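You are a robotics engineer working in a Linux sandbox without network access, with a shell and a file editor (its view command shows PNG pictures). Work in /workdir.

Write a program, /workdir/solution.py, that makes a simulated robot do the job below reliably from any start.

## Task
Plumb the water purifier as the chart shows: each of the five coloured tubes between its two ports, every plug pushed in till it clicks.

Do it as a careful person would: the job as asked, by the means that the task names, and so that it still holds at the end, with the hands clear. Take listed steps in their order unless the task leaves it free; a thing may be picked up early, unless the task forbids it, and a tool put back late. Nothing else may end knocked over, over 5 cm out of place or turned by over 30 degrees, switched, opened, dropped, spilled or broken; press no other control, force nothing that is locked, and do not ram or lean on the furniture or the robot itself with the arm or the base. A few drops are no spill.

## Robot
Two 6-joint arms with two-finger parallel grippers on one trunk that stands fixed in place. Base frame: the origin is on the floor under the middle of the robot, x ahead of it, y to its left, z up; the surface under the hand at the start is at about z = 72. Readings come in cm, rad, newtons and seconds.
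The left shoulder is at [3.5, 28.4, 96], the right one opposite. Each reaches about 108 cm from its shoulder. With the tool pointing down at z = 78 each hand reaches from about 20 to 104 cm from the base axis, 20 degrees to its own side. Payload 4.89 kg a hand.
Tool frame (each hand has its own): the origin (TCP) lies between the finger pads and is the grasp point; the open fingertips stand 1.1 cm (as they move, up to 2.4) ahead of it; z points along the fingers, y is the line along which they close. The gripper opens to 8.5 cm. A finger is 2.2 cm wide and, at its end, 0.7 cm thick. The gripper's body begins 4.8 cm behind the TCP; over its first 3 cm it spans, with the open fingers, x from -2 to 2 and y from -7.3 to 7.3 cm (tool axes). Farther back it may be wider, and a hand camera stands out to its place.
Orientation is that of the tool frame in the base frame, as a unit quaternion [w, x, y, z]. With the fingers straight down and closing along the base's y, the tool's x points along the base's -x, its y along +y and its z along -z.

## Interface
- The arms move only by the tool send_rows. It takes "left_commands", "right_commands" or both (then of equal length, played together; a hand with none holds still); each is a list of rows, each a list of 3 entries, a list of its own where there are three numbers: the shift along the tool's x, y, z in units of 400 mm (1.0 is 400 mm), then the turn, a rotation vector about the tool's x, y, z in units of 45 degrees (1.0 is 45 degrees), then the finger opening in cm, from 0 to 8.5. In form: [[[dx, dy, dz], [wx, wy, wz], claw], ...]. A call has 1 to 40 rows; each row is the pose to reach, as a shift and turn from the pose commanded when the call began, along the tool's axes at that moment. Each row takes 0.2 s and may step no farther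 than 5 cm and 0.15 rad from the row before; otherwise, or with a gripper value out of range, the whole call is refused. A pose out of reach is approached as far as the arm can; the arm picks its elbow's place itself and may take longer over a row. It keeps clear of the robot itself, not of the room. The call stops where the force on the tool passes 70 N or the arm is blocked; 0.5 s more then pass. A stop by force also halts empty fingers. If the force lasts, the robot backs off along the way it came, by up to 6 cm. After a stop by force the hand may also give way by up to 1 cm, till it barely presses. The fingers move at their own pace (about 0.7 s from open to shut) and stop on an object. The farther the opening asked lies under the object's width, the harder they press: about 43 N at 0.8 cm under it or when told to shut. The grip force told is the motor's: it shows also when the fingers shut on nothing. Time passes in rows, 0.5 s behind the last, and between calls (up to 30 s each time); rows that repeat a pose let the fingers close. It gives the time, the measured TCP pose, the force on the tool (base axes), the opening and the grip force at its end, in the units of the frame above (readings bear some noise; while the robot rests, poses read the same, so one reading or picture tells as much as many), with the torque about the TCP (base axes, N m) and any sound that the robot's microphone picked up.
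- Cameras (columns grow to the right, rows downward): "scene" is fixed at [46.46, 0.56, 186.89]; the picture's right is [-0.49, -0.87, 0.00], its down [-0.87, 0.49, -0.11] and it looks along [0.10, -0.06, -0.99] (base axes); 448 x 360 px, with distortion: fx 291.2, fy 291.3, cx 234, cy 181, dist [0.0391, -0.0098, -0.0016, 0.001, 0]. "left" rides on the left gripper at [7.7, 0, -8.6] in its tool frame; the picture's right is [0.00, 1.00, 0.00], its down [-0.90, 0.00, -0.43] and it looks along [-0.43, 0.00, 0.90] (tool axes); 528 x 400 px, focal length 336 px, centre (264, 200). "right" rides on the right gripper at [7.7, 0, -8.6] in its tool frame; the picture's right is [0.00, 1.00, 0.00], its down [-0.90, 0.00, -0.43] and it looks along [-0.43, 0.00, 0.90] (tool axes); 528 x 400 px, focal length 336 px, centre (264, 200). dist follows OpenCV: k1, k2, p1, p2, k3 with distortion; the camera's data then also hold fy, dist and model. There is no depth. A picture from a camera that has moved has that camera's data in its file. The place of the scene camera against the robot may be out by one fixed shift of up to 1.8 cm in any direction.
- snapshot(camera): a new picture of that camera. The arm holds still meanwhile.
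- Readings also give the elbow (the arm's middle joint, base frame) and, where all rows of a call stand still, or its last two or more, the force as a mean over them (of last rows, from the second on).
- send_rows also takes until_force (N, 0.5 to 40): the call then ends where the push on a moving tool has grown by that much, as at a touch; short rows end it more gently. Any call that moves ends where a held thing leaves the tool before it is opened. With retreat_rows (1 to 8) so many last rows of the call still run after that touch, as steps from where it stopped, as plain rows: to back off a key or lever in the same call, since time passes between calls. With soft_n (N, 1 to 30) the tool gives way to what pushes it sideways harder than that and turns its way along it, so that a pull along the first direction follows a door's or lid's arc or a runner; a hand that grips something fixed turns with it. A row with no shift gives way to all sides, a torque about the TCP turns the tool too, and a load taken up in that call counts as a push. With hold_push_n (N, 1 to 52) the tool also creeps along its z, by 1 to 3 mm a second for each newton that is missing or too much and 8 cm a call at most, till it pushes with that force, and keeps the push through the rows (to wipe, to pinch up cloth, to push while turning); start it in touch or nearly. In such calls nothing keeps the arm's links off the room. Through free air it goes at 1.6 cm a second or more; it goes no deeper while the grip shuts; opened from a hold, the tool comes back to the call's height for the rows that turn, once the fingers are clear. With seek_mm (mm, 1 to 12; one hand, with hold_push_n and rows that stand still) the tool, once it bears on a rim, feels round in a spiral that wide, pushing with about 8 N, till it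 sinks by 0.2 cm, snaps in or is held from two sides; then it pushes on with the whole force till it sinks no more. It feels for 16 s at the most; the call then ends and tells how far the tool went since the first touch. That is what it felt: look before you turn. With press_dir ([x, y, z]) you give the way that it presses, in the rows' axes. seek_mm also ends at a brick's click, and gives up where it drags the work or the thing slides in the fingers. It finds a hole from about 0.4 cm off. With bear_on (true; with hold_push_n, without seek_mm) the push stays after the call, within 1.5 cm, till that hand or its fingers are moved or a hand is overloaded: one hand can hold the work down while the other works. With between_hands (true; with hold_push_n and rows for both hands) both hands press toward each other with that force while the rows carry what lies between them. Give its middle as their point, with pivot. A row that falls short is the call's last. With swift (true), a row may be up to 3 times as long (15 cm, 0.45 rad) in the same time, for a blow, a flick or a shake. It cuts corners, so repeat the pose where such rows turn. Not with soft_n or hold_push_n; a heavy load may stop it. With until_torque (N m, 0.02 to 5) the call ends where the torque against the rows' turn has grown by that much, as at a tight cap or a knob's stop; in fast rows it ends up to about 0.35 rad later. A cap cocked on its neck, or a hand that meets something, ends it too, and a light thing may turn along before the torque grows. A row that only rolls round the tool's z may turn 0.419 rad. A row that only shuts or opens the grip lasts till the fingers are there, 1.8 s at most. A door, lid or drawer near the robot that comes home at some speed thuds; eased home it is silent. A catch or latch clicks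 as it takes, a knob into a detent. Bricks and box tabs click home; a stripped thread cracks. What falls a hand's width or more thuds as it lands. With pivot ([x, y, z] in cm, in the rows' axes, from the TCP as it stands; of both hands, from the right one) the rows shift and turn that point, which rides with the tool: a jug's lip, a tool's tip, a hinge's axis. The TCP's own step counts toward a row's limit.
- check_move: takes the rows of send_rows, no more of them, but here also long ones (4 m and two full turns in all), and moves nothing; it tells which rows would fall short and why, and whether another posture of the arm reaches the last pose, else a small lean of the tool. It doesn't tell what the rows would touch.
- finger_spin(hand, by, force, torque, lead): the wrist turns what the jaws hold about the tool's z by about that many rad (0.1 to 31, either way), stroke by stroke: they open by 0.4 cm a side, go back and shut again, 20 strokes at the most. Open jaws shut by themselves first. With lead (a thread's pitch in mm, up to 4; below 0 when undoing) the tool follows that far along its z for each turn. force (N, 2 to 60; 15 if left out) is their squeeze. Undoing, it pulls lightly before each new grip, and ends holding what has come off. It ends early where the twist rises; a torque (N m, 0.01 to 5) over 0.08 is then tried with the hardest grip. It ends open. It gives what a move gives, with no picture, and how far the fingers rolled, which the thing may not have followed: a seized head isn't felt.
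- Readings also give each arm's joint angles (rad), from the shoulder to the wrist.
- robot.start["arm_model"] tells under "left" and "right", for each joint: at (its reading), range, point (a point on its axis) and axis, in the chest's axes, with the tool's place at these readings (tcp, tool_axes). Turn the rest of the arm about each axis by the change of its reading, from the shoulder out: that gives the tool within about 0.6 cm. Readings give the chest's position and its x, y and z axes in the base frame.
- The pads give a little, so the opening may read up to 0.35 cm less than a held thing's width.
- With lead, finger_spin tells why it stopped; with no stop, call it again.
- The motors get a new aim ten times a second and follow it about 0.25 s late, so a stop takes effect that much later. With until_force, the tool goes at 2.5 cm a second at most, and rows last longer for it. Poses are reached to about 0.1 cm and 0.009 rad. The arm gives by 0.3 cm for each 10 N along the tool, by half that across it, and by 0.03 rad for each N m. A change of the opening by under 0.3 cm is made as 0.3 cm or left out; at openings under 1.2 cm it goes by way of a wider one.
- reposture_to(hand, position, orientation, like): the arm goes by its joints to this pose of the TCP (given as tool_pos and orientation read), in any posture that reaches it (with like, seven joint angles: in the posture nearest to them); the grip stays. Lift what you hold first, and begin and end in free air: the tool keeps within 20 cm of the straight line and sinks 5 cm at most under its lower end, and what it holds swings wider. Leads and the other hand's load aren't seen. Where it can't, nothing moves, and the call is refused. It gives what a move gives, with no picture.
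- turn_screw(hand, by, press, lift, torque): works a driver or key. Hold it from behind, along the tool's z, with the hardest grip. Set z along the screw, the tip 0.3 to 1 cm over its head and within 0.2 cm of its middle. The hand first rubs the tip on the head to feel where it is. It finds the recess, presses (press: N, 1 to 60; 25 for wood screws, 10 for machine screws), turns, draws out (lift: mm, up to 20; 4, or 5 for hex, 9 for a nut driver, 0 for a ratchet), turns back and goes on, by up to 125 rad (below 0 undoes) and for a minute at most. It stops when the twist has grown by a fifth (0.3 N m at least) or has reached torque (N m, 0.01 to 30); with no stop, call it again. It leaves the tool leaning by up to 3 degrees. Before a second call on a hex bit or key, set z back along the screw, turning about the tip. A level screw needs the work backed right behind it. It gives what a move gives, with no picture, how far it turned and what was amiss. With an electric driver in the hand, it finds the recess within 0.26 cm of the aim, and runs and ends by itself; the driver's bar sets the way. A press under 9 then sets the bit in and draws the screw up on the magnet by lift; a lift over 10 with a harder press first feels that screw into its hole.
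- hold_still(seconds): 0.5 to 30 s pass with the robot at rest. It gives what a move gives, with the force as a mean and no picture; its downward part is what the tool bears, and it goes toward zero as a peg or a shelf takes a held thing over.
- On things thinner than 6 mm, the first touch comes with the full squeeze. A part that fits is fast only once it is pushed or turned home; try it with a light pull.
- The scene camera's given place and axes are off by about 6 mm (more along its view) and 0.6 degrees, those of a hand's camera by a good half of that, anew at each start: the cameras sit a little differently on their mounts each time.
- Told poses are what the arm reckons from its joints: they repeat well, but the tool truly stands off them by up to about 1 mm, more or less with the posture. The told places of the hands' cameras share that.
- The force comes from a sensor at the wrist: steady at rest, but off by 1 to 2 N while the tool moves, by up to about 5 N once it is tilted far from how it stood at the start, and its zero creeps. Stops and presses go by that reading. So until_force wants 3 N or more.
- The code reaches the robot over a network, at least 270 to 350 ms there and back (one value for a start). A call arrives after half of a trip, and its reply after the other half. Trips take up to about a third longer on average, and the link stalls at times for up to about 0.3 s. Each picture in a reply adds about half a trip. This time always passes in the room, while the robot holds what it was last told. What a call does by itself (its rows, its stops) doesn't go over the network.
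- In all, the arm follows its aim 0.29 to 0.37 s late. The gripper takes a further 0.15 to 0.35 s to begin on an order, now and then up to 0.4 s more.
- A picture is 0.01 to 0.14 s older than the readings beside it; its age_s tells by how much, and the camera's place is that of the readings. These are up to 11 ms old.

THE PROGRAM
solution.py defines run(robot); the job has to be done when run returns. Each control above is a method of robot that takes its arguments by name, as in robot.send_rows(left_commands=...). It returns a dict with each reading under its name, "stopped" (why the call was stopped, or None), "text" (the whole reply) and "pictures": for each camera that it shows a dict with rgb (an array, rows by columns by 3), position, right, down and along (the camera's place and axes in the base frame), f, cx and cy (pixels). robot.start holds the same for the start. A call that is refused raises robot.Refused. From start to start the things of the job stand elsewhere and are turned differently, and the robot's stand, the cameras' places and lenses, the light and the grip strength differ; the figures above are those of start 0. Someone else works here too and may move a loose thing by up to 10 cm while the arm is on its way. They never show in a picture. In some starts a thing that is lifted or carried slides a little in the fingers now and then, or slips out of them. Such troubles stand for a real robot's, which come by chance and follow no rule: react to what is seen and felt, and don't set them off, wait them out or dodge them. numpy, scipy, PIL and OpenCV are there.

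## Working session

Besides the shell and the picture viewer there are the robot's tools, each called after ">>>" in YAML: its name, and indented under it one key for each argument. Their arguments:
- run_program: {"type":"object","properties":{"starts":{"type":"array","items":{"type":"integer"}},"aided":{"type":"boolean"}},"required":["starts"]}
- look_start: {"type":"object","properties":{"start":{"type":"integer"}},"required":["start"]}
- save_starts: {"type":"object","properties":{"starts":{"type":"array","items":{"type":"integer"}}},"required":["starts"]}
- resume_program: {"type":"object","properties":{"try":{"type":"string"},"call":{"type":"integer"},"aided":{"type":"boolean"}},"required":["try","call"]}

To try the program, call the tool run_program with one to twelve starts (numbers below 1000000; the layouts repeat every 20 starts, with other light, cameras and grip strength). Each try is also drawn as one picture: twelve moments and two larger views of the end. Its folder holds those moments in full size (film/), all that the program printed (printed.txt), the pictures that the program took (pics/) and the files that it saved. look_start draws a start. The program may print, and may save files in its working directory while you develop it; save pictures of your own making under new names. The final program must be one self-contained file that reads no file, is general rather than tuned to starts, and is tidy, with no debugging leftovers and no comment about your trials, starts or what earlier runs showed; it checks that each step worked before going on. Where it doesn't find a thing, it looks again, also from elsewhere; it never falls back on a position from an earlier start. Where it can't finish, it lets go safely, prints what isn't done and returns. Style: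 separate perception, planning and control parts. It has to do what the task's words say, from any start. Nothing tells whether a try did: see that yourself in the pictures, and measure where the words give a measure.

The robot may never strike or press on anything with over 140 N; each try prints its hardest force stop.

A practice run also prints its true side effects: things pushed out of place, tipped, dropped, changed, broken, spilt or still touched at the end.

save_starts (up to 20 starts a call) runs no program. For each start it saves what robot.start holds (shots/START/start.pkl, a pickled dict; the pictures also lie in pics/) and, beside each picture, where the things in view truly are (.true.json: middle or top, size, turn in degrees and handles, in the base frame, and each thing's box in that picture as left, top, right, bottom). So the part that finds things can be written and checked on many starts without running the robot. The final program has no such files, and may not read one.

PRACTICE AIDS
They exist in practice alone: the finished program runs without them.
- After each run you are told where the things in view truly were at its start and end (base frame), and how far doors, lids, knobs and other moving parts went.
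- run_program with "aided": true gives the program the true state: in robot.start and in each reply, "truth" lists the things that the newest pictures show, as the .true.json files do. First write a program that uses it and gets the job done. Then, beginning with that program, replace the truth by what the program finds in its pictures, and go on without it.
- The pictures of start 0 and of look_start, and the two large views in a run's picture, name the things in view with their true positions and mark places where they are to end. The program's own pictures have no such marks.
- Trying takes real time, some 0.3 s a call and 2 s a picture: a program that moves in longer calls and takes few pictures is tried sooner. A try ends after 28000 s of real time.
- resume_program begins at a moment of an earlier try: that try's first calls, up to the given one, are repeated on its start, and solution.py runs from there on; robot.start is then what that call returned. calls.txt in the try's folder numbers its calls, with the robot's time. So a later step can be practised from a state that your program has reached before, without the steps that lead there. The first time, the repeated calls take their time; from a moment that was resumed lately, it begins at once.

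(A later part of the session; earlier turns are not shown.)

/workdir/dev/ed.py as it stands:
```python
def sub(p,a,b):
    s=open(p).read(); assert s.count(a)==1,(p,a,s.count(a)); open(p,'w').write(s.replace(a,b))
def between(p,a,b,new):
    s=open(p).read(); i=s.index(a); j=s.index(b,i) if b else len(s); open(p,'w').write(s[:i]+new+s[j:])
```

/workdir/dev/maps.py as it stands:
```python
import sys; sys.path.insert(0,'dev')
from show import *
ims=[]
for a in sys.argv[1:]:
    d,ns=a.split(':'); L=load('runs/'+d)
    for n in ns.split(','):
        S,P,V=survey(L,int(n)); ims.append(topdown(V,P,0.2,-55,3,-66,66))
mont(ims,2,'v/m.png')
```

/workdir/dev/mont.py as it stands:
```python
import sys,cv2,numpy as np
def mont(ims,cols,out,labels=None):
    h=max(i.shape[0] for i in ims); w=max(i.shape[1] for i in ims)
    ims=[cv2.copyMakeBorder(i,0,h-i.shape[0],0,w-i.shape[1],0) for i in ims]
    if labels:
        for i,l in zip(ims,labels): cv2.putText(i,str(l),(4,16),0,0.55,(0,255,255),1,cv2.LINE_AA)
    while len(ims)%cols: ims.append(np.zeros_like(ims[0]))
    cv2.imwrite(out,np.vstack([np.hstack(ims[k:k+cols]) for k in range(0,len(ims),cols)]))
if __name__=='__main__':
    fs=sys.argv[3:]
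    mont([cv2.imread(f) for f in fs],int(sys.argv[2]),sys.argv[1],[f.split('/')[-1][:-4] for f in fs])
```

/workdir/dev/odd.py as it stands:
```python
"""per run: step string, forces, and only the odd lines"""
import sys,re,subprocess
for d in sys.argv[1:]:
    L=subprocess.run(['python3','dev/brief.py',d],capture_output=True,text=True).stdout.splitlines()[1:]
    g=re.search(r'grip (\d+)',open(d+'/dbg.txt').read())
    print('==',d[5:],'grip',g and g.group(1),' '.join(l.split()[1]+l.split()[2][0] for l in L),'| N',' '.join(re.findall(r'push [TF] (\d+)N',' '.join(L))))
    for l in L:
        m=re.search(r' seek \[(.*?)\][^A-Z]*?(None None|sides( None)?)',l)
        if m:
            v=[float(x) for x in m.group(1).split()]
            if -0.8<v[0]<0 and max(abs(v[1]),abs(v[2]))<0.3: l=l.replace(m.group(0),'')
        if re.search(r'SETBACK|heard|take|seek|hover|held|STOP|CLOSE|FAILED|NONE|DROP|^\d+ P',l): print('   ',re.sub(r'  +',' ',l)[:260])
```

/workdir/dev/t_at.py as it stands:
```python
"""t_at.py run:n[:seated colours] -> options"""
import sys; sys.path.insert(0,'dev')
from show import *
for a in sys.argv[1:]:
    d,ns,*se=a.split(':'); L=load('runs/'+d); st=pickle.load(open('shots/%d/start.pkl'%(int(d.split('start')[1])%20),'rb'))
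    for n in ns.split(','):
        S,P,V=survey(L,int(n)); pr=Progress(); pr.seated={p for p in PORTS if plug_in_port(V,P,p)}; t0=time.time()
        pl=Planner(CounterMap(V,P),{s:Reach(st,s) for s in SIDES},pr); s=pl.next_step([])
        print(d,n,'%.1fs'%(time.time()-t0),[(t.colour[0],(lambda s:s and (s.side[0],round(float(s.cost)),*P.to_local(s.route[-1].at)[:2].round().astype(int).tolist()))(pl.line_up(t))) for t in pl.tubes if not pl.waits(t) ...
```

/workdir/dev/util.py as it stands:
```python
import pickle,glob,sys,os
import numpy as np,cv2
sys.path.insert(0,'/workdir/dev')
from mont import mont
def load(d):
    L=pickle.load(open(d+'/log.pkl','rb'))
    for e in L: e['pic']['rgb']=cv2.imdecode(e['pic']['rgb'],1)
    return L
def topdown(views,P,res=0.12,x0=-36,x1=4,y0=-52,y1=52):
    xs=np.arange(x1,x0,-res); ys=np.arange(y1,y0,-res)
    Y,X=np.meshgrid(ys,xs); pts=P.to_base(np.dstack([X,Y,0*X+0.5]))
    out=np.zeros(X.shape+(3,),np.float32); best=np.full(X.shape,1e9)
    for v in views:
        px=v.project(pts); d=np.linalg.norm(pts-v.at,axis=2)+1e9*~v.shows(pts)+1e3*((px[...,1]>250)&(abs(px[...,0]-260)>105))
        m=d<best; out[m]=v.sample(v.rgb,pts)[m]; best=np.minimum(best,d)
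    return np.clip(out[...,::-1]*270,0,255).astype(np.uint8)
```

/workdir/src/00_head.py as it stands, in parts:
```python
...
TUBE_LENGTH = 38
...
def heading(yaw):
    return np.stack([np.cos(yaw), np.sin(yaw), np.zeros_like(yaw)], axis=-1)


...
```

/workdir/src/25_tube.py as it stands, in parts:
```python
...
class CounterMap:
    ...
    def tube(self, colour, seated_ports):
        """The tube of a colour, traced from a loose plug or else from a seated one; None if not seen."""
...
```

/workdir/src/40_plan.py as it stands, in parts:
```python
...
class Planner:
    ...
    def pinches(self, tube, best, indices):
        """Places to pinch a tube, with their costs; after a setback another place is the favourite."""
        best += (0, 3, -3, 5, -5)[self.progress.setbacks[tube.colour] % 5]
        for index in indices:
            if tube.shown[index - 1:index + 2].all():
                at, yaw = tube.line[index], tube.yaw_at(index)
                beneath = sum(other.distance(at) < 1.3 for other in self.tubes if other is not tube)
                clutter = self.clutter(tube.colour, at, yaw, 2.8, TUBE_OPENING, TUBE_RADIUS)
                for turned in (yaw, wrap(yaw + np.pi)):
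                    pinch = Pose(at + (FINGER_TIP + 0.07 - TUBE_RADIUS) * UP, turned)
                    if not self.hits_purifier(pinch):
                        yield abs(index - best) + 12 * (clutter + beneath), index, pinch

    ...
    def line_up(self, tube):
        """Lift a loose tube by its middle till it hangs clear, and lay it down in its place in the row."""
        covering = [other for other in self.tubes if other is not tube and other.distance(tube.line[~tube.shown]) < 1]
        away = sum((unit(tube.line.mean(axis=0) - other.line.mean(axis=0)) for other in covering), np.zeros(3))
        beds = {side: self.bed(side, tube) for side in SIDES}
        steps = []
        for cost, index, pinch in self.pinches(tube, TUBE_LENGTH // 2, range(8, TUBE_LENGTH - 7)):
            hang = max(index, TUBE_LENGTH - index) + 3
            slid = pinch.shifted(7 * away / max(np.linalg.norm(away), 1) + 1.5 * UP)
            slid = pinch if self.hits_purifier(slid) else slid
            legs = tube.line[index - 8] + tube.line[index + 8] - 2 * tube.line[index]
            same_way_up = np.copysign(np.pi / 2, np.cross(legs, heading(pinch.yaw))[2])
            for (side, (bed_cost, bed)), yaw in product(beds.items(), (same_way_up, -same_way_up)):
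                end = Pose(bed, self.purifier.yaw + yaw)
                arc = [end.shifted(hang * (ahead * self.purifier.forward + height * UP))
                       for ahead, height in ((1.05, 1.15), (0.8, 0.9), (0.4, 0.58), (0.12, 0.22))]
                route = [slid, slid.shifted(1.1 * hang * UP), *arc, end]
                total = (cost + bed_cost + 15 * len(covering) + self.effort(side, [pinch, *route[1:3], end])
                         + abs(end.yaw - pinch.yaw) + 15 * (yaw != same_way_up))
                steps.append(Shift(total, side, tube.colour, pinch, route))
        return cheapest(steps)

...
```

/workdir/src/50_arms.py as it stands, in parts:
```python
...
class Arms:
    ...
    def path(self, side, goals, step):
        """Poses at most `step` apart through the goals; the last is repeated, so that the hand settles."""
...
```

>>> run_program:
  starts: [120,126,135,138,122,127,139,124]
  aided: false

```text
start 120: the program ran to its end; ended at 869 s after 318 calls; force stops 0; side effects: none; picture: runs/018_start120/film.png
truly, at the start (base frame, cm): red tube middle [56.4, 10.2, 72.6]; red plug middle [65.4, 18.6, 72.7], turned -69.0 degrees; red plug middle [67.5, 11.7, 72.8], turned -55.0 degrees; yellow tube middle [50.1, -22.0, 72.4]; yellow plug middle [59.6, -14.0, 72.7], turned -74.0 degrees; yellow plug middle [62.4, -24.0, 72.7], turned -74.0 degrees; green tube middle [53.3, 31.8, 72.4]; green plug middle [65.3, 34.9, 72.7], turned -100.0 degrees; green plug middle [63.5, 24.7, 72.7], turned -100.0 degrees; white tube middle [59.3, -31.0, 72.4]; white plug middle [70.8, -25.3, 72.7], turned -92.0 degrees; white plug middle [70.4, -35.7, 72.7], turned -92.0 degrees; blue tube middle [58.4, 0.7, 72.6];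 blue plug middle [70.0, 2.9, 72.7], turned -105.0 degrees; blue plug middle [68.9, -6.0, 72.7], turned -100.0 degrees
truly, at the end (base frame, cm): red tube middle [63.8, 16.2, 75.0]; red plug middle [73.7, 28.0, 76.5], turned -89.0 degrees; red plug middle [73.7, 4.4, 76.5], turned -91.0 degrees; yellow tube middle [63.1, 8.4, 74.6]; yellow plug middle [73.7, 17.6, 76.5], turned -89.0 degrees; yellow plug middle [73.7, -0.7, 76.5], turned -91.0 degrees; green tube middle [63.6, 1.8, 74.5]; green plug middle [73.7, 12.4, 76.5], turned -89.0 degrees; green plug middle [73.7, -8.8, 76.5], turned -90.0 degrees; white tube middle [63.6, -25.0, 74.6]; white plug middle [73.7, -14.0, 76.5], turned -89.0 degrees; white plug middle [73.7, -35.1, 76.5], turned -91.0 degrees; blue tube middle [63.0, -32.4, 74.6]; blue plug middle [73.7, -24.6, 76.5], turned -90.0 degrees; blue plug middle [73.8, -40.4, 76.5], turned -90.0 degrees
Done: all ten plugs clicked home.
real 1060 s, cpu 41 s

start 126: the program ran to its end; ended at 785 s after 329 calls; force stops 0; side effects: none; picture: runs/018_start126/film.png
truly, at the start (base frame, cm): red tube middle [63.6, -3.6, 72.9]; red plug middle [69.8, 6.9, 72.8], turned -56.0 degrees; red plug middle [76.4, -2.1, 72.8], turned -61.0 degrees; yellow tube middle [54.4, -13.5, 72.8]; yellow plug middle [65.8, -10.7, 72.9], turned -102.0 degrees; yellow plug middle [65.2, -19.1, 72.7], turned -94.0 degrees; green tube middle [69.0, 36.2, 72.4]; green plug middle [77.2, 27.0, 72.7], turned -114.0 degrees; white tube middle [57.3, -27.0, 72.4]; white plug middle [69.3, -24.2, 72.7], turned -101.0 degrees; white plug middle [67.3, -34.4, 72.7], turned -101.0 degrees; blue tube middle [63.8, -3.7, 72.4]; blue plug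 middle [75.6, 1.8, 72.7], turned -88.0 degrees; blue plug middle [74.3, -10.0, 72.7], turned -93.0 degrees
truly, at the end (base frame, cm): red tube middle [68.8, 16.3, 75.0]; red plug middle [78.7, 28.0, 76.5], turned -90.0 degrees; red plug middle [78.6, 4.5, 76.5], turned -91.0 degrees; yellow tube middle [68.1, 8.4, 74.6]; yellow plug middle [78.6, 17.6, 76.5], turned -89.0 degrees; yellow plug middle [78.6, -0.7, 76.5], turned -91.0 degrees; green tube middle [68.5, 1.8, 74.5]; green plug middle [78.6, 12.4, 76.5], turned -89.0 degrees; green plug middle [78.7, -8.8, 76.5], turned -90.0 degrees; white tube middle [68.6, -24.5, 74.6]; white plug middle [78.8, -14.0, 76.5], turned -90.0 degrees; white plug middle [78.8, -35.2, 76.5], turned -90.0 degrees; blue tube middle [68.0, -32.4, 74.5]; blue plug middle [78.7, -24.6, 76.5], turned -89.0 degrees; blue plug middle [78.7, -40.4, 76.5], turned -90.0 degrees
Done: all ten plugs clicked home.
real 966 s, cpu 43 s

start 135: the program ran to its end; ended at 849 s after 317 calls; force stops 0; side effects: none; picture: runs/018_start135/film.png
truly, at the start (base frame, cm): red tube middle [62.9, -0.8, 72.4]; red plug middle [70.4, 8.7, 72.7], turned -64.0 degrees; red plug middle [75.5, -0.3, 72.7], turned -65.0 degrees; yellow tube middle [57.2, -29.9, 72.4]; yellow plug middle [64.5, -19.9, 72.7], turned -61.0 degrees; yellow plug middle [69.6, -29.0, 72.7], turned -61.0 degrees; green tube middle [62.0, 29.5, 72.4]; green plug middle [74.3, 28.8, 72.7], turned -118.0 degrees; green plug middle [69.5, 19.6, 72.7], turned -118.0 degrees; white tube middle [61.9, -47.6, 72.4]; white plug middle [68.3, -37.0, 72.7], turned -56.0 degrees; white plug middle [74.1, -45.6, 72.7], turned -56.0 degrees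; blue tube middle [64.9, -12.9, 72.4]; blue plug middle [74.7, -5.1, 72.7], turned -75.0 degrees; blue plug middle [76.9, -15.2, 72.7], turned -76.0 degrees
truly, at the end (base frame, cm): red tube middle [68.8, 11.3, 74.9]; red plug middle [78.7, 23.0, 76.5], turned -90.0 degrees; red plug middle [78.6, -0.6, 76.5], turned -91.0 degrees; yellow tube middle [68.2, 3.4, 74.5]; yellow plug middle [78.7, 12.6, 76.5], turned -89.0 degrees; yellow plug middle [78.7, -5.8, 76.5], turned -91.0 degrees; green tube middle [68.6, -3.1, 74.5]; green plug middle [78.7, 7.4, 76.5], turned -90.0 degrees; green plug middle [78.7, -13.8, 76.5], turned -91.0 degrees; white tube middle [68.6, -29.6, 74.7]; white plug middle [78.7, -19.0, 76.5], turned -90.0 degrees; white plug middle [78.7, -40.2, 76.5], turned -90.0 degrees; blue tube middle [67.9, -37.5, 74.6]; blue plug middle [78.6, -29.6, 76.5], turned -90.0 degrees; blue plug middle [78.7, -45.4, 76.5], turned -90.0 degrees
Done: all ten plugs clicked home.
real 1037 s, cpu 41 s

start 138: the program ran to its end; ended at 858 s after 326 calls; force stops 0; side effects: none; picture: runs/018_start138/film.png
truly, at the start (base frame, cm): red tube middle [59.8, -2.0, 72.5]; red plug middle [65.5, 8.9, 72.8], turned -53.0 degrees; red plug middle [72.1, 0.5, 72.7], turned -54.0 degrees; yellow tube middle [59.8, -14.6, 72.6]; yellow plug middle [72.2, -9.8, 72.7], turned -91.0 degrees; yellow plug middle [69.8, -21.9, 72.8], turned -100.0 degrees; green tube middle [63.6, 41.8, 72.4]; green plug middle [76.0, 41.5, 72.7], turned -116.0 degrees; green plug middle [71.4, 32.2, 72.7], turned -116.0 degrees; white tube middle [67.2, -23.1, 72.4]; white plug middle [79.2, -20.2, 72.7], turned -102.0 degrees; white plug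 middle [77.2, -30.4, 72.7], turned -101.0 degrees; blue tube middle [67.9, 8.3, 72.4]; blue plug middle [79.1, 13.6, 72.7], turned -89.0 degrees; blue plug middle [79.2, 3.2, 72.7], turned -89.0 degrees
truly, at the end (base frame, cm): red tube middle [73.8, 21.2, 75.0]; red plug middle [83.7, 33.0, 76.5], turned -90.0 degrees; red plug middle [83.7, 9.5, 76.5], turned -91.0 degrees; yellow tube middle [73.1, 13.4, 74.5]; yellow plug middle [83.7, 22.6, 76.5], turned -90.0 degrees; yellow plug middle [83.7, 4.3, 76.5], turned -91.0 degrees; green tube middle [73.5, 6.8, 74.4]; green plug middle [83.6, 17.4, 76.5], turned -89.0 degrees; green plug middle [83.7, -3.7, 76.5], turned -90.0 degrees; white tube middle [73.5, -19.6, 74.7]; white plug middle [83.6, -9.0, 76.5], turned -89.0 degrees; white plug middle [83.8, -30.2, 76.5], turned -90.0 degrees; blue tube middle [72.8, -27.4, 74.7]; blue plug middle [83.6, -19.6, 76.5], turned -90.0 degrees; blue plug middle [83.6, -35.4, 76.5], turned -90.0 degrees
Done: all ten plugs clicked home.
real 1062 s, cpu 45 s

start 122: the program ran to its end; ended at 846 s after 323 calls; force stops 0; side effects: none; picture: runs/018_start122/film.png
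truly, at the start (base frame, cm): red tube middle [60.9, 10.4, 72.4]; red plug middle [72.4, 15.0, 72.7], turned -93.0 degrees; red plug middle [71.8, 4.6, 72.7], turned -93.0 degrees; yellow tube middle [63.5, -21.2, 72.7]; yellow plug middle [75.1, -23.5, 72.8], turned -125.0 degrees; yellow plug middle [71.6, -29.6, 72.7], turned -112.0 degrees; green tube middle [61.5, 26.5, 72.4]; green plug middle [71.9, 33.1, 72.7], turned -82.0 degrees; green plug middle [73.3, 22.8, 72.7], turned -82.0 degrees; white tube middle [62.5, -46.7, 72.4]; white plug middle [74.2, -42.7, 72.7], turned -96.0 degrees; white plug middle [73.1, -53.1, 72.7], turned -96.0 degrees; blue tube middle [58.9, -12.5, 72.4]; blue plug middle [66.3, -2.6, 72.7], turned -62.0 degrees; blue plug middle [71.2, -11.8, 72.7], turned -62.0 degrees
truly, at the end (base frame, cm): red tube middle [68.7, 11.3, 75.0]; red plug middle [78.6, 23.0, 76.5], turned -90.0 degrees; red plug middle [78.6, -0.5, 76.5], turned -91.0 degrees; yellow tube middle [68.1, 3.4, 74.6]; yellow plug middle [78.6, 12.6, 76.5], turned -89.0 degrees; yellow plug middle [78.7, -5.7, 76.5], turned -91.0 degrees; green tube middle [68.5, -3.2, 74.5]; green plug middle [78.6, 7.4, 76.5], turned -89.0 degrees; green plug middle [78.6, -13.7, 76.5], turned -91.0 degrees; white tube middle [68.5, -29.6, 74.7]; white plug middle [78.7, -19.0, 76.5], turned -89.0 degrees; white plug middle [78.8, -40.2, 76.5], turned -90.0 degrees; blue tube middle [67.8, -37.4, 74.7]; blue plug middle [78.6, -29.6, 76.5], turned -90.0 degrees; blue plug middle [78.6, -45.4, 76.5], turned -90.0 degrees
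Done: all ten plugs clicked home.
real 1002 s, cpu 44 s

start 127: the program ran to its end; ended at 855 s after 339 calls; force stops 0; side effects: none; picture: runs/018_start127/film.png
truly, at the start (base frame, cm): red tube middle [65.4, 8.7, 73.0]; red plug middle [76.5, 13.8, 72.7], turned -90.0 degrees; red plug middle [76.5, 3.4, 72.7], turned -90.0 degrees; yellow tube middle [64.9, -27.7, 72.4]; yellow plug middle [72.2, -17.7, 72.7], turned -61.0 degrees; yellow plug middle [77.3, -26.8, 72.7], turned -61.0 degrees; green tube middle [52.5, 19.4, 72.4]; green plug middle [64.4, 23.0, 72.7], turned -98.0 degrees; green plug middle [62.9, 12.7, 72.7], turned -98.0 degrees; white tube middle [61.8, -45.5, 72.4]; white plug middle [70.4, -36.6, 72.7], turned -69.0 degrees; white plug middle [74.2, -46.3, 72.7], turned -69.0 degrees; blue tube middle [60.8, -2.2, 72.4]; blue plug middle [73.2, -1.4, 72.7], turned -111.0 degrees; blue plug middle [69.4, -11.1, 72.7], turned -111.0 degrees
truly, at the end (base frame, cm): red tube middle [68.8, 16.3, 75.3]; red plug middle [78.7, 28.0, 76.5], turned -90.0 degrees; red plug middle [78.7, 4.5, 76.5], turned -91.0 degrees; yellow tube middle [68.1, 8.5, 74.6]; yellow plug middle [78.7, 17.6, 76.5], turned -89.0 degrees; yellow plug middle [78.6, -0.7, 76.5], turned -91.0 degrees; green tube middle [68.6, 1.9, 74.5]; green plug middle [78.7, 12.4, 76.5], turned -89.0 degrees; green plug middle [78.7, -8.7, 76.5], turned -91.0 degrees; white tube middle [68.5, -24.6, 74.7]; white plug middle [78.6, -14.0, 76.5], turned -89.0 degrees; white plug middle [78.7, -35.2, 76.5], turned -90.0 degrees; blue tube middle [67.9, -32.4, 74.7]; blue plug middle [78.7, -24.6, 76.5], turned -90.0 degrees; blue plug middle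 [78.7, -40.4, 76.5], turned -90.0 degrees
Done: all ten plugs clicked home.
real 1049 s, cpu 43 s

start 139: the program ran to its end; ended at 736 s after 299 calls; force stops 0; side effects: none; picture: runs/018_start139/film.png
truly, at the start (base frame, cm): red tube middle [67.0, 9.3, 72.7]; red plug middle [75.7, 15.8, 72.7], turned -80.0 degrees; red plug middle [78.4, 12.1, 73.4], turned -54.0 degrees; yellow tube middle [67.8, -22.0, 72.4]; yellow plug middle [78.8, -16.3, 72.7], turned -87.0 degrees; yellow plug middle [79.2, -26.7, 72.7], turned -87.0 degrees; green tube middle [74.7, 30.7, 72.4]; green plug middle [86.2, 35.4, 72.7], turned -93.0 degrees; green plug middle [85.7, 25.0, 72.7], turned -93.0 degrees; white tube middle [79.6, -50.1, 72.4]; white plug middle [86.4, -39.8, 72.7], turned -58.0 degrees; white plug middle [91.9, -48.6, 72.7], turned -58.0 degrees; blue tube middle [71.7, 8.0, 72.4]; blue plug middle [84.4, 8.8, 72.7], turned -112.0 degrees; blue plug middle [79.7, -1.5, 72.7], turned -114.0 degrees
truly, at the end (base frame, cm): red tube middle [78.7, 16.3, 75.0]; red plug middle [88.6, 28.0, 76.5], turned -90.0 degrees; red plug middle [88.6, 4.4, 76.5], turned -91.0 degrees; yellow tube middle [78.2, 8.4, 74.6]; yellow plug middle [88.7, 17.6, 76.5], turned -90.0 degrees; yellow plug middle [88.7, -0.8, 76.5], turned -91.0 degrees; green tube middle [78.5, 1.8, 74.5]; green plug middle [88.6, 12.4, 76.5], turned -89.0 degrees; green plug middle [88.7, -8.8, 76.5], turned -91.0 degrees; white tube middle [78.5, -24.6, 74.7]; white plug middle [88.6, -14.0, 76.5], turned -89.0 degrees; white plug middle [88.7, -35.2, 76.5], turned -91.0 degrees; blue tube middle [77.9, -32.4, 74.7]; blue plug middle [88.7, -24.6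, 76.5], turned -90.0 degrees; blue plug middle [88.7, -40.4, 76.5], turned -90.0 degrees
Done: all ten plugs clicked home.
real 897 s, cpu 43 s

start 124: the program ran to its end; ended at 863 s after 329 calls; force stops 0; side effects: none; picture: runs/018_start124/film.png
truly, at the start (base frame, cm): red tube middle [50.6, 9.7, 72.5]; red plug middle [61.8, 13.3, 72.7], turned -95.0 degrees; red plug middle [61.6, 8.0, 72.8], turned -73.0 degrees; yellow tube middle [59.3, -18.4, 72.4]; yellow plug middle [70.8, -13.6, 72.7], turned -91.0 degrees; yellow plug middle [70.3, -23.9, 72.7], turned -92.0 degrees; green tube middle [57.1, 32.7, 72.4]; green plug middle [69.4, 33.8, 72.7], turned -110.0 degrees; green plug middle [65.9, 24.0, 72.7], turned -110.0 degrees; white tube middle [51.5, -38.5, 72.4]; white plug middle [62.2, -32.1, 72.7], turned -84.0 degrees; white plug middle [63.3, -42.5, 72.7], turned -84.0 degrees; blue tube middle [54.2, 0.0, 72.7]; blue plug middle [65.4, -3.3, 72.7], turned -133.0 degrees; blue plug middle [61.1, -9.8, 72.7], turned -122.0 degrees
truly, at the end (base frame, cm): red tube middle [63.8, 16.2, 75.0]; red plug middle [73.6, 28.0, 76.5], turned -90.0 degrees; red plug middle [73.7, 4.4, 76.5], turned -91.0 degrees; yellow tube middle [63.0, 8.4, 74.6]; yellow plug middle [73.6, 17.6, 76.5], turned -89.0 degrees; yellow plug middle [73.6, -0.8, 76.5], turned -91.0 degrees; green tube middle [63.5, 1.9, 74.5]; green plug middle [73.7, 12.4, 76.5], turned -89.0 degrees; green plug middle [73.6, -8.8, 76.5], turned -91.0 degrees; white tube middle [63.5, -24.6, 74.6]; white plug middle [73.7, -14.0, 76.5], turned -89.0 degrees; white plug middle [73.7, -35.2, 76.5], turned -90.0 degrees; blue tube middle [62.9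, -32.4, 74.7]; blue plug middle [73.7, -24.6, 76.5], turned -90.0 degrees; blue plug middle [73.7, -40.4, 76.5], turned -90.0 degrees
Done: all ten plugs clicked home.
real 1050 s, cpu 45 s
```

```bash
cd /workdir && python3 dev/odd.py runs/018_start* | cut -c1-200; cat > /tmp/t.py <<'E'
import sys,time; sys.path.insert(0,'dev')
from util import *
exec(''.join(open(f).read() for f in sorted(glob.glob('src/[0-4]*.py'))))
L=load('runs/018_start127'); S=[e for e in L if 'survey' in e['tag']][-4:]
top=np.hstack([cv2.resize(e['pic']['rgb'][::-1,::-1,::-1],None,fx=1.2,fy=1.2) for e in L[:2]])
sc=cv2.imread(sorted(glob.glob('runs/018_start127/film/*'))[-1]); 
sc=cv2.warpAffine(sc,cv2.getRotationMatrix2D((170,130),-29.4,2.9)+np.array([[0,0,460],[0,0,170]]),(top.shape[1],640),flags=cv2.INTER_CUBIC)
cv2.imwrite('v/m.png',np.vstack([top,sc]))
E
python3 /tmp/t.py
```

```text
== 018_start120 grip 30 Sb Sr Sg Sy Sw Fg Fg Fy Fy Fr Fr Fw Fw Fb Fb | N 18 15 15 12 22 14 21 9 21 19
== 018_start122 grip 27 Sw Sr Sy Sb Sy Sg Fg Fg Fy Fy Fr Fr Fw Fw Fb Fb | N 18 15 12 12 17 23 12
== 018_start124 grip 34 Sw Sb Sb Sr Sg Sy Fg Fg Fy Fy Fr Fr Fw Fw Fb Fb | N 20 15 17 12 17 11 18 14
== 018_start126 grip 27 Sy Sr Sg Sb Sb Sb Fg Fg Fy Fy Fr Fr Fw Fw Fb Fb | N 21 11 21 21 12 23 24
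    72 S blue hid19 (-31,35,-39°) (-23,44,-36°) l c63.4 take short 0.00 width 0.00 grip 21 NOT HELD width 0.00 SETBACK
    140 F green (-22,-5,-85°) seek [ 0.05 0.06 -0.04] None None
== 018_start127 grip 38 Sr Sw Sb Sg Sy Fg Fg Fy Fy Fr Fr Fw Fw Fb Pb Fb | N 14 19 18 16 23 17 16 31 21
    167 F yellow (-20,25,81°) seek [ 0.03 0.04 -0.02] None None
    273 F blue (-24,-52,-4°) (-24,-39,3°) push F 31N@0 SETBACK CLOSE LOOK ['TANK IN']
    301 P blue (-20,-41,-81°) push T 21N@0
== 018_start135 grip 31 Sb Sg Sr Sy Sw Fg Fg Fy Fy Fr Fr Fw Fw Fb Fb | N 10 12 13 16 16 13 16 22 11 14
== 018_start138 grip 37 Sy Sw Sb Sg Sr Sg Fg Fg Fy Fy Fr Fr Fw Fw Fb Fb | N 21 13 15 9 20 17 20 11
    55 S blue hid2 (-5,3,1°) (-6,13,-0°) r c13.5 heard thud
== 018_start139 grip 33 Sr Sb Sy Sw Sg Fg Fg Fy Fy Fr Fr Fw Fw Fb Fb | N 19 16 16 18
```

View /workdir/v/m.png

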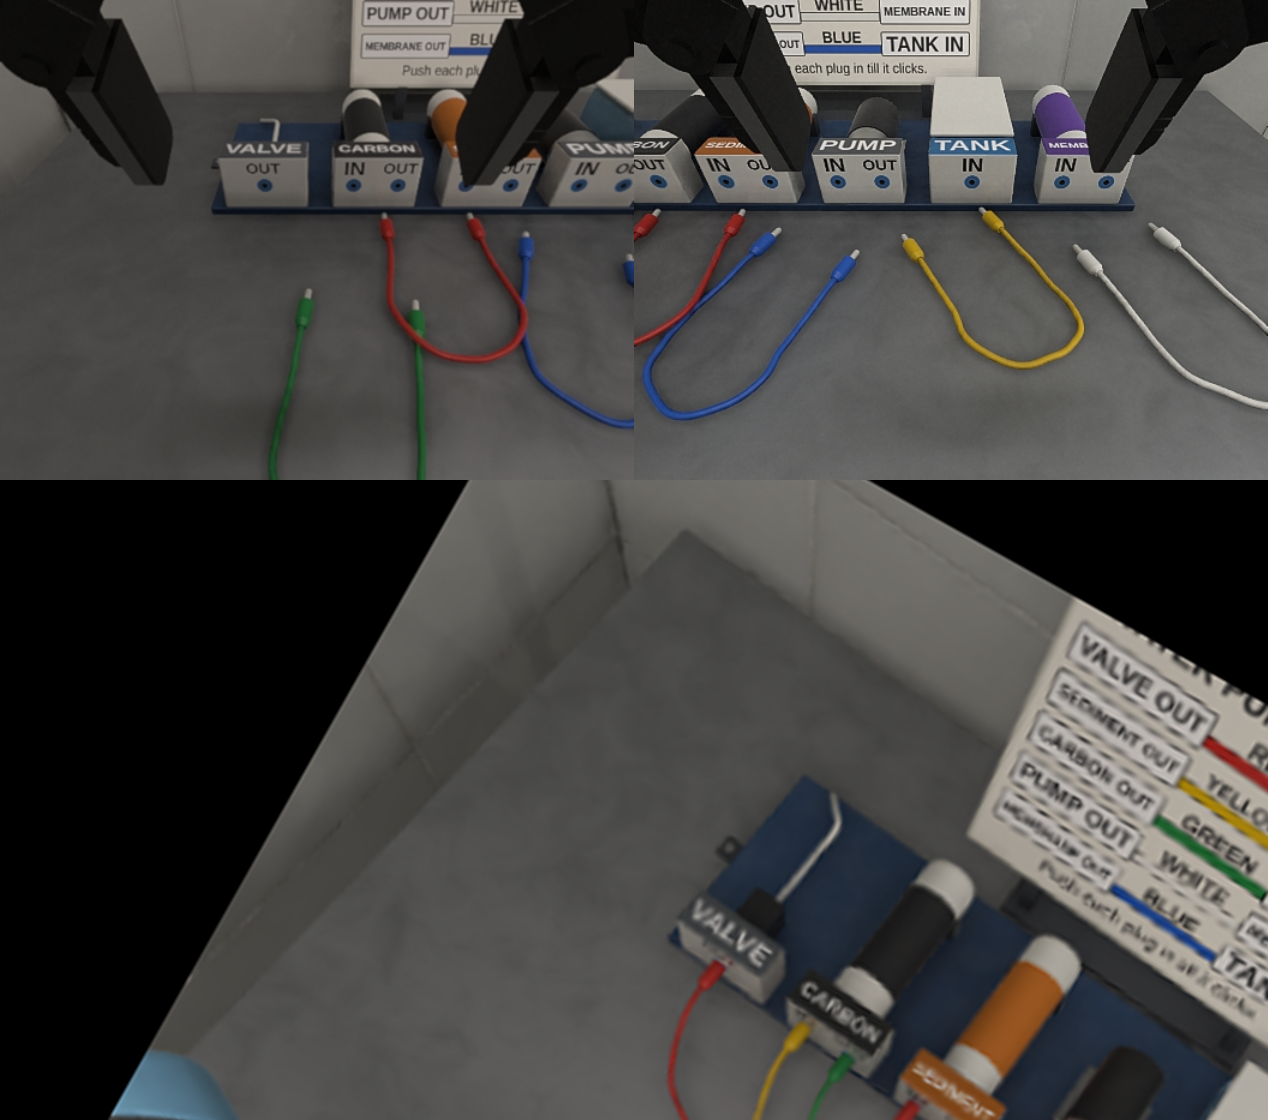

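```bash
cd /workdir && grep -E "SHIFT|thud|TUBES|take" runs/018_start126/dbg.txt | head -15 | cut -c1-220; grep -E "SHIFT|thud" runs/018_start138/dbg.txt | head -7 | cut -c1-120; python3 dev/maps.py 018_start126:40,56,72,85 018_start138:55,71
```

```text
[24 27s] TUBES green (2,41,-24°) (-2,32,-24°) | yellow (-14,-6,-15°) (-14,-14,-4°) | red hid3 (-10,12,35°) (-3,3,30°) | white (-12,-30,-11°) (-10,-19,-11°) | blue hid15 (-5,-5,-3°) (-4,7,2°)
[24 27s] SHIFT yellow left cost -0.9 [-32.  -8.] 79° -> [-42.  28.] 90°
[29 42s]   take short 0.00 width 0.47 grip 27
[40 66s] TUBES green (2,41,-25°) (-2,32,-24°) | yellow (-25,34,-0°) (-24,24,6°) | red (-10,12,35°) (-3,3,30°) | white (-12,-30,-12°) (-10,-19,-11°) | blue hid15 (-5,-5,-3°) (-4,7,2°)
[40 66s] SHIFT red left cost 9.3 [-22.  -3.] 131° -> [-42.  47.] 90°
[45 82s]   take short 0.00 width 0.58 grip 27
[56 106s] TUBES green (2,41,-24°) (-2,32,-23°) | yellow (-24,33,1°) (-24,24,7°) | red (-24,52,-2°) (-25,40,-5°) | white (-12,-30,-12°) (-10,-19,-11°) | blue hid19 (-31,35,-39°) (-23,44,-36°)
[56 106s] SHIFT green left cost 1.9 [-17.  44.] -118° -> [-42.  -2.] -90°
[61 122s]   take short 0.00 width 0.58 grip 27
[72 146s] TUBES green (-25,-11,-11°) (-25,7,11°) | yellow (-24,33,-0°) (-24,24,6°) | red (-24,52,-2°) (-25,40,-5°) | white (-12,-30,-11°) (-10,-19,-12°) | blue hid19 (-31,35,-39°) (-23,44,-36°)
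[72 146s] SHIFT blue left cost 63.4 [-31.  50.] -33° -> [-42.  15.] 90°
[77 160s]   take short 0.00 width 0.00 grip 21
[85 171s] TUBES green (-25,-11,-11°) (-25,7,11°) | yellow (-24,33,0°) (-24,24,6°) | red (-24,52,-8°) (-25,41,-9°) | white (-12,-30,-11°) (-10,-19,-11°) | blue hid3 (-31,35,-39°) (-23,44,-31°)
[85 171s] SHIFT blue left cost 50.8 [-32.  50.] -33° -> [-42.  15.] 90°
[90 184s]   take short 0.00 width 0.58 grip 27
[24 27s] SHIFT yellow left cost -1.2 [-32. -14.] 78° -> [-42.  28.] 90°
[40 67s] SHIFT white right cost -4.6 [-25. -22.] -95° -> [-42. -25.] -90°
[55 104s] SHIFT blue right cost 13.5 [-24.   9.] 79° -> [-42. -46.] 90°
[61 128s] heard thud
[71 146s] SHIFT green left cost 15.7 [-28.  45.] -112° -> [-42.  15.] -90°
[87 185s] SHIFT red left cost 10.8 [-31.   2.] -78° -> [-42.  47.] -90°
[103 226s] SHIFT green left cost 0.5 [-40.  10.] 97° -> [-42.  -2.] 90°
```

View /workdir/v/m.png

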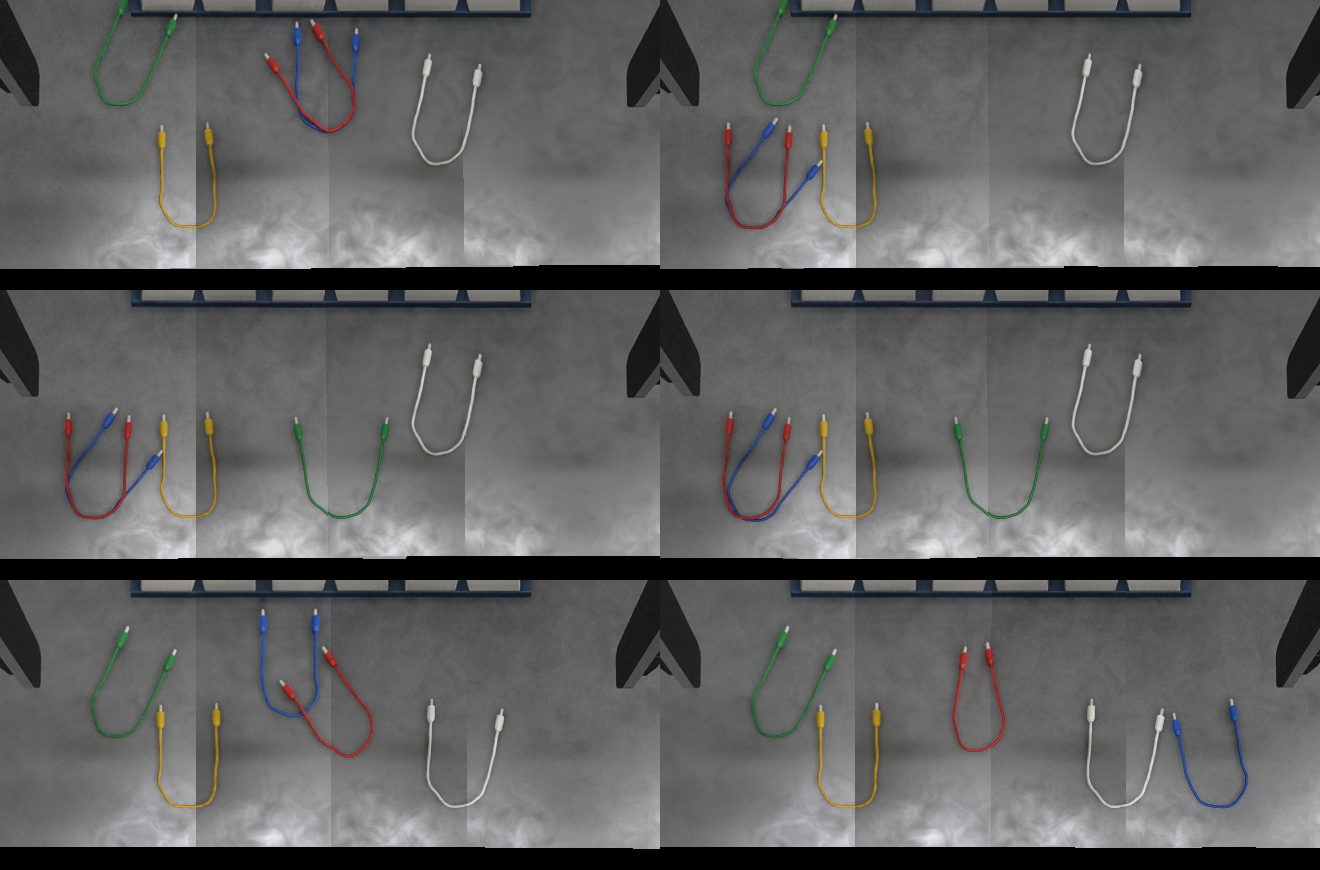

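```bash
cd /workdir && python3 - <<'E'
import sys; sys.path.insert(0,'dev')
from ed import *
p='src/40_plan.py'
sub(p,"12 * (clutter + beneath)","12 * clutter + 30 * beneath")
sub(p,"range(8, TUBE_LENGTH - 7)","range(5, TUBE_LENGTH - 4)")
sub(p,"15 * len(covering)","40 * len(covering)")
E
sed -i 's/(s.side\[0\],round(float(s.cost)),/(s.side[0],round(float(s.cost)),int(np.argmin(np.linalg.norm(t.line[:,:2]-s.pinch.at[:2],axis=1))),/' dev/t_at.py
python3 dev/t_at.py 018_start126:24,40,72 018_start138:24,40,55 018_start120:26,40 018_start122:26 018_start124:26 018_start127:26 018_start139:26 016_start11:26,55 016_start10:26 016_start8:26 016_start3:26 017_start1:26 017_start16:26 2>&1 | tr -d "'" | cut -c1-220
```

```text
Traceback (most recent call last):
  File "/workdir/dev/t_at.py", line 8, in <module>
    pl=Planner(CounterMap(V,P),{s:Reach(st,s) for s in SIDES},pr); s=pl.next_step([])
                                                                     ~~~~~~~~~~~~^^^^
  File "<string>", line 583, in next_step
  File "<string>", line 549, in cheapest
  File "<string>", line 549, in <genexpr>
  File "<string>", line 583, in <genexpr>
  File "<string>", line 685, in line_up
IndexError: index 39 is out of bounds for axis 0 with size 39
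```

```bash
cd /workdir && python3 - <<'E'
import sys; sys.path.insert(0,'dev')
from ed import *
p='src/40_plan.py'
sub(p,"            legs = tube.line[index - 8] + tube.line[index + 8] - 2 * tube.line[index]\n            same_way_up = np.copysign(np.pi / 2, np.cross(legs, heading(pinch.yaw))[2])","            inward = tube.line.mean(axis=0) - tube.line[index]\n            same_way_up = np.copysign(np.pi / 2, np.cross(inward, heading(pinch.yaw))[2])")
E
python3 dev/t_at.py 018_start126:24,40,72 018_start138:24,40,55 018_start120:26,40 018_start122:26 018_start124:26 018_start127:26 018_start139:26 016_start11:26,55 016_start10:26 016_start8:26 016_start3:26 017_start1:26 017_start16:26 2>&1 | tr -d "'," | cut -c1-220
```

```text
018_start126 24 2.5s [(g (l 17 19 -42 15)) (y (l -1 19 -42 28)) (r (l 92 31 -42 47)) (b (r 92 33 -42 -46))] -> (Shift yellow)
018_start126 40 2.3s [(g (l 17 19 -42 15)) (r (l 13 31 -42 47)) (b (r 51 33 -42 -46))] -> (Shift red)
018_start126 72 1.7s [(b (l 81 32 -42 15))] -> (Shift blue)
018_start138 24 2.8s [(g (l 16 19 -42 30)) (y (l -1 19 -42 28)) (r (r 29 19 -42 -45)) (w (r 40 18 -42 -29)) (b (r 38 20 -42 -46))] -> (Shift yellow)
018_start138 40 2.5s [(g (l 16 19 -42 45)) (r (r 29 19 -42 -45)) (w (r -5 19 -42 -25)) (b (r 38 20 -42 -46))] -> (Shift white)
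018_start138 55 2.3s [(g (l 16 19 -42 45)) (r (r 29 19 -42 -45)) (b (r 38 20 -42 -46))] -> (Shift green)
018_start120 26 2.8s [(g (l 16 19 -42 30)) (y (r 20 19 -42 -15)) (r (l 41 19 -39 51)) (w (r 13 19 -39 -45)) (b (r 37 19 -39 -46))] -> (Shift white)
018_start120 40 2.5s [(g (l 3 19 -45 -2)) (y (l 5 19 -42 24)) (r (l 1 19 -39 51)) (w (r 34 19 -39 -29))] -> (Shift red)
018_start122 26 2.7s [(g (l 19 19 -42 45)) (y (l 42 22 -45 32)) (r (l -1 19 -42 51)) (w (r -7 19 -42 -25)) (b (r 37 19 -42 -50))] -> (Shift white)
018_start124 26 2.8s [(g (l 17 19 -42 30)) (y (r 20 19 -42 -15)) (r (l 40 19 -39 51)) (w (r -1 19 -39 -29)) (b (r 39 17 -39 -46))] -> (Shift white)
018_start127 26 2.7s [(g (l 57 19 -42 30)) (y (r 20 19 -42 -15)) (r (l -5 19 -42 47)) (w (r -4 19 -45 -25)) (b (r 57 19 -45 -30))] -> (Shift red)
018_start139 26 2.7s [(g (l 2 19 -42 -2)) (y (l 3 19 -45 28)) (r (l -4 19 -42 47)) (w (r 10 19 -42 -30)) (b (r 38 18 -42 -46))] -> (Shift red)
016_start11 26 2.8s [(g (l 6 19 -45 2)) (y (r 8 19 -45 28)) (r (l 21 19 -45 15)) (w (r -3 19 -39 -25)) (b (l 70 20 -45 -30))] -> (Shift white)
016_start11 55 2.3s [(g (l 3 19 -45 -2)) (r (l 21 19 -45 15)) (b (r 44 20 -33 -46))] -> (Shift green)
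016_start10 26 2.7s [(g (l 40 19 -45 -2)) (y (l 54 19 -42 45)) (r (l -7 17 -42 47)) (w (r 1 19 -42 -29)) (b (r -3 19 -42 -46))] -> (Shift red)
016_start8 26 2.9s [(g (l 16 19 -42 45)) (y (l 54 19 -42 45)) (r (l 34 18 -42 47)) (w (r 0 19 -42 -29)) (b (r -2 19 -42 -46))] -> (Shift blue)
016_start3 26 2.8s [(g (l 15 19 -42 30)) (y (l 15 19 -42 45)) (r (l -7 19 -42 47)) (w (r 13 19 -42 -45)) (b (r 37 19 -42 -46))] -> (Shift red)
017_start1 26 2.8s [(g (l 15 19 -42 30)) (y (r 31 16 -45 -15)) (r (l -5 19 -45 47)) (w (r -4 19 -42 -25)) (b (r 37 19 -42 -46))] -> (Shift red)
017_start16 26 2.7s [(g (l 17 19 -42 30)) (y (l 39 19 -42 28)) (r (l -4 19 -42 47)) (w (r -4 19 -42 -25)) (b (r -6 19 -42 -46))] -> (Shift blue)
```

```bash
cd /workdir && ls && ls src dev && wc -l src/*.py && cat build.sh && ls runs | tail -20
```

```text
__pycache__
build.sh
dev
pics
runs
sheet.py
sheet2.py
shots
solution.py
src
start0
v
dev:
aided.py
base.py
brief.py
cl.py
col.py
e1.py
e2.py
e3.py
e5.py
e6.py
ed.py
exp.sh
g1.py
g2.py
hook.py
maps.py
mont.py
odd.py
ov.py
show.py
t_at.py
t_plan.py
t_plug.py
t_ports.py
t_seat.py
t_tube.py
util.py
wb.py
x1.py
x2.py
x3.py
x4.py

src:
00_head.py
10_view.py
20_plug.py
25_tube.py
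30_reach.py
40_plan.py
50_arms.py
60_job.py
  126 src/00_head.py
  185 src/10_view.py
   54 src/20_plug.py
   95 src/25_tube.py
   34 src/30_reach.py
  224 src/40_plan.py
   99 src/50_arms.py
  234 src/60_job.py
 1051 total
#!/bin/bash
cd /workdir
cat src/[0-9]*.py dev/hook.py > solution.py
python3 -m py_compile solution.py && echo built
016_start14
016_start3
016_start8
016_start9
017_start0
017_start1
017_start15
017_start16
017_start18
017_start2
017_start31
017_start6
018_start120
018_start122
018_start124
018_start126
018_start127
018_start135
018_start138
018_start139
```

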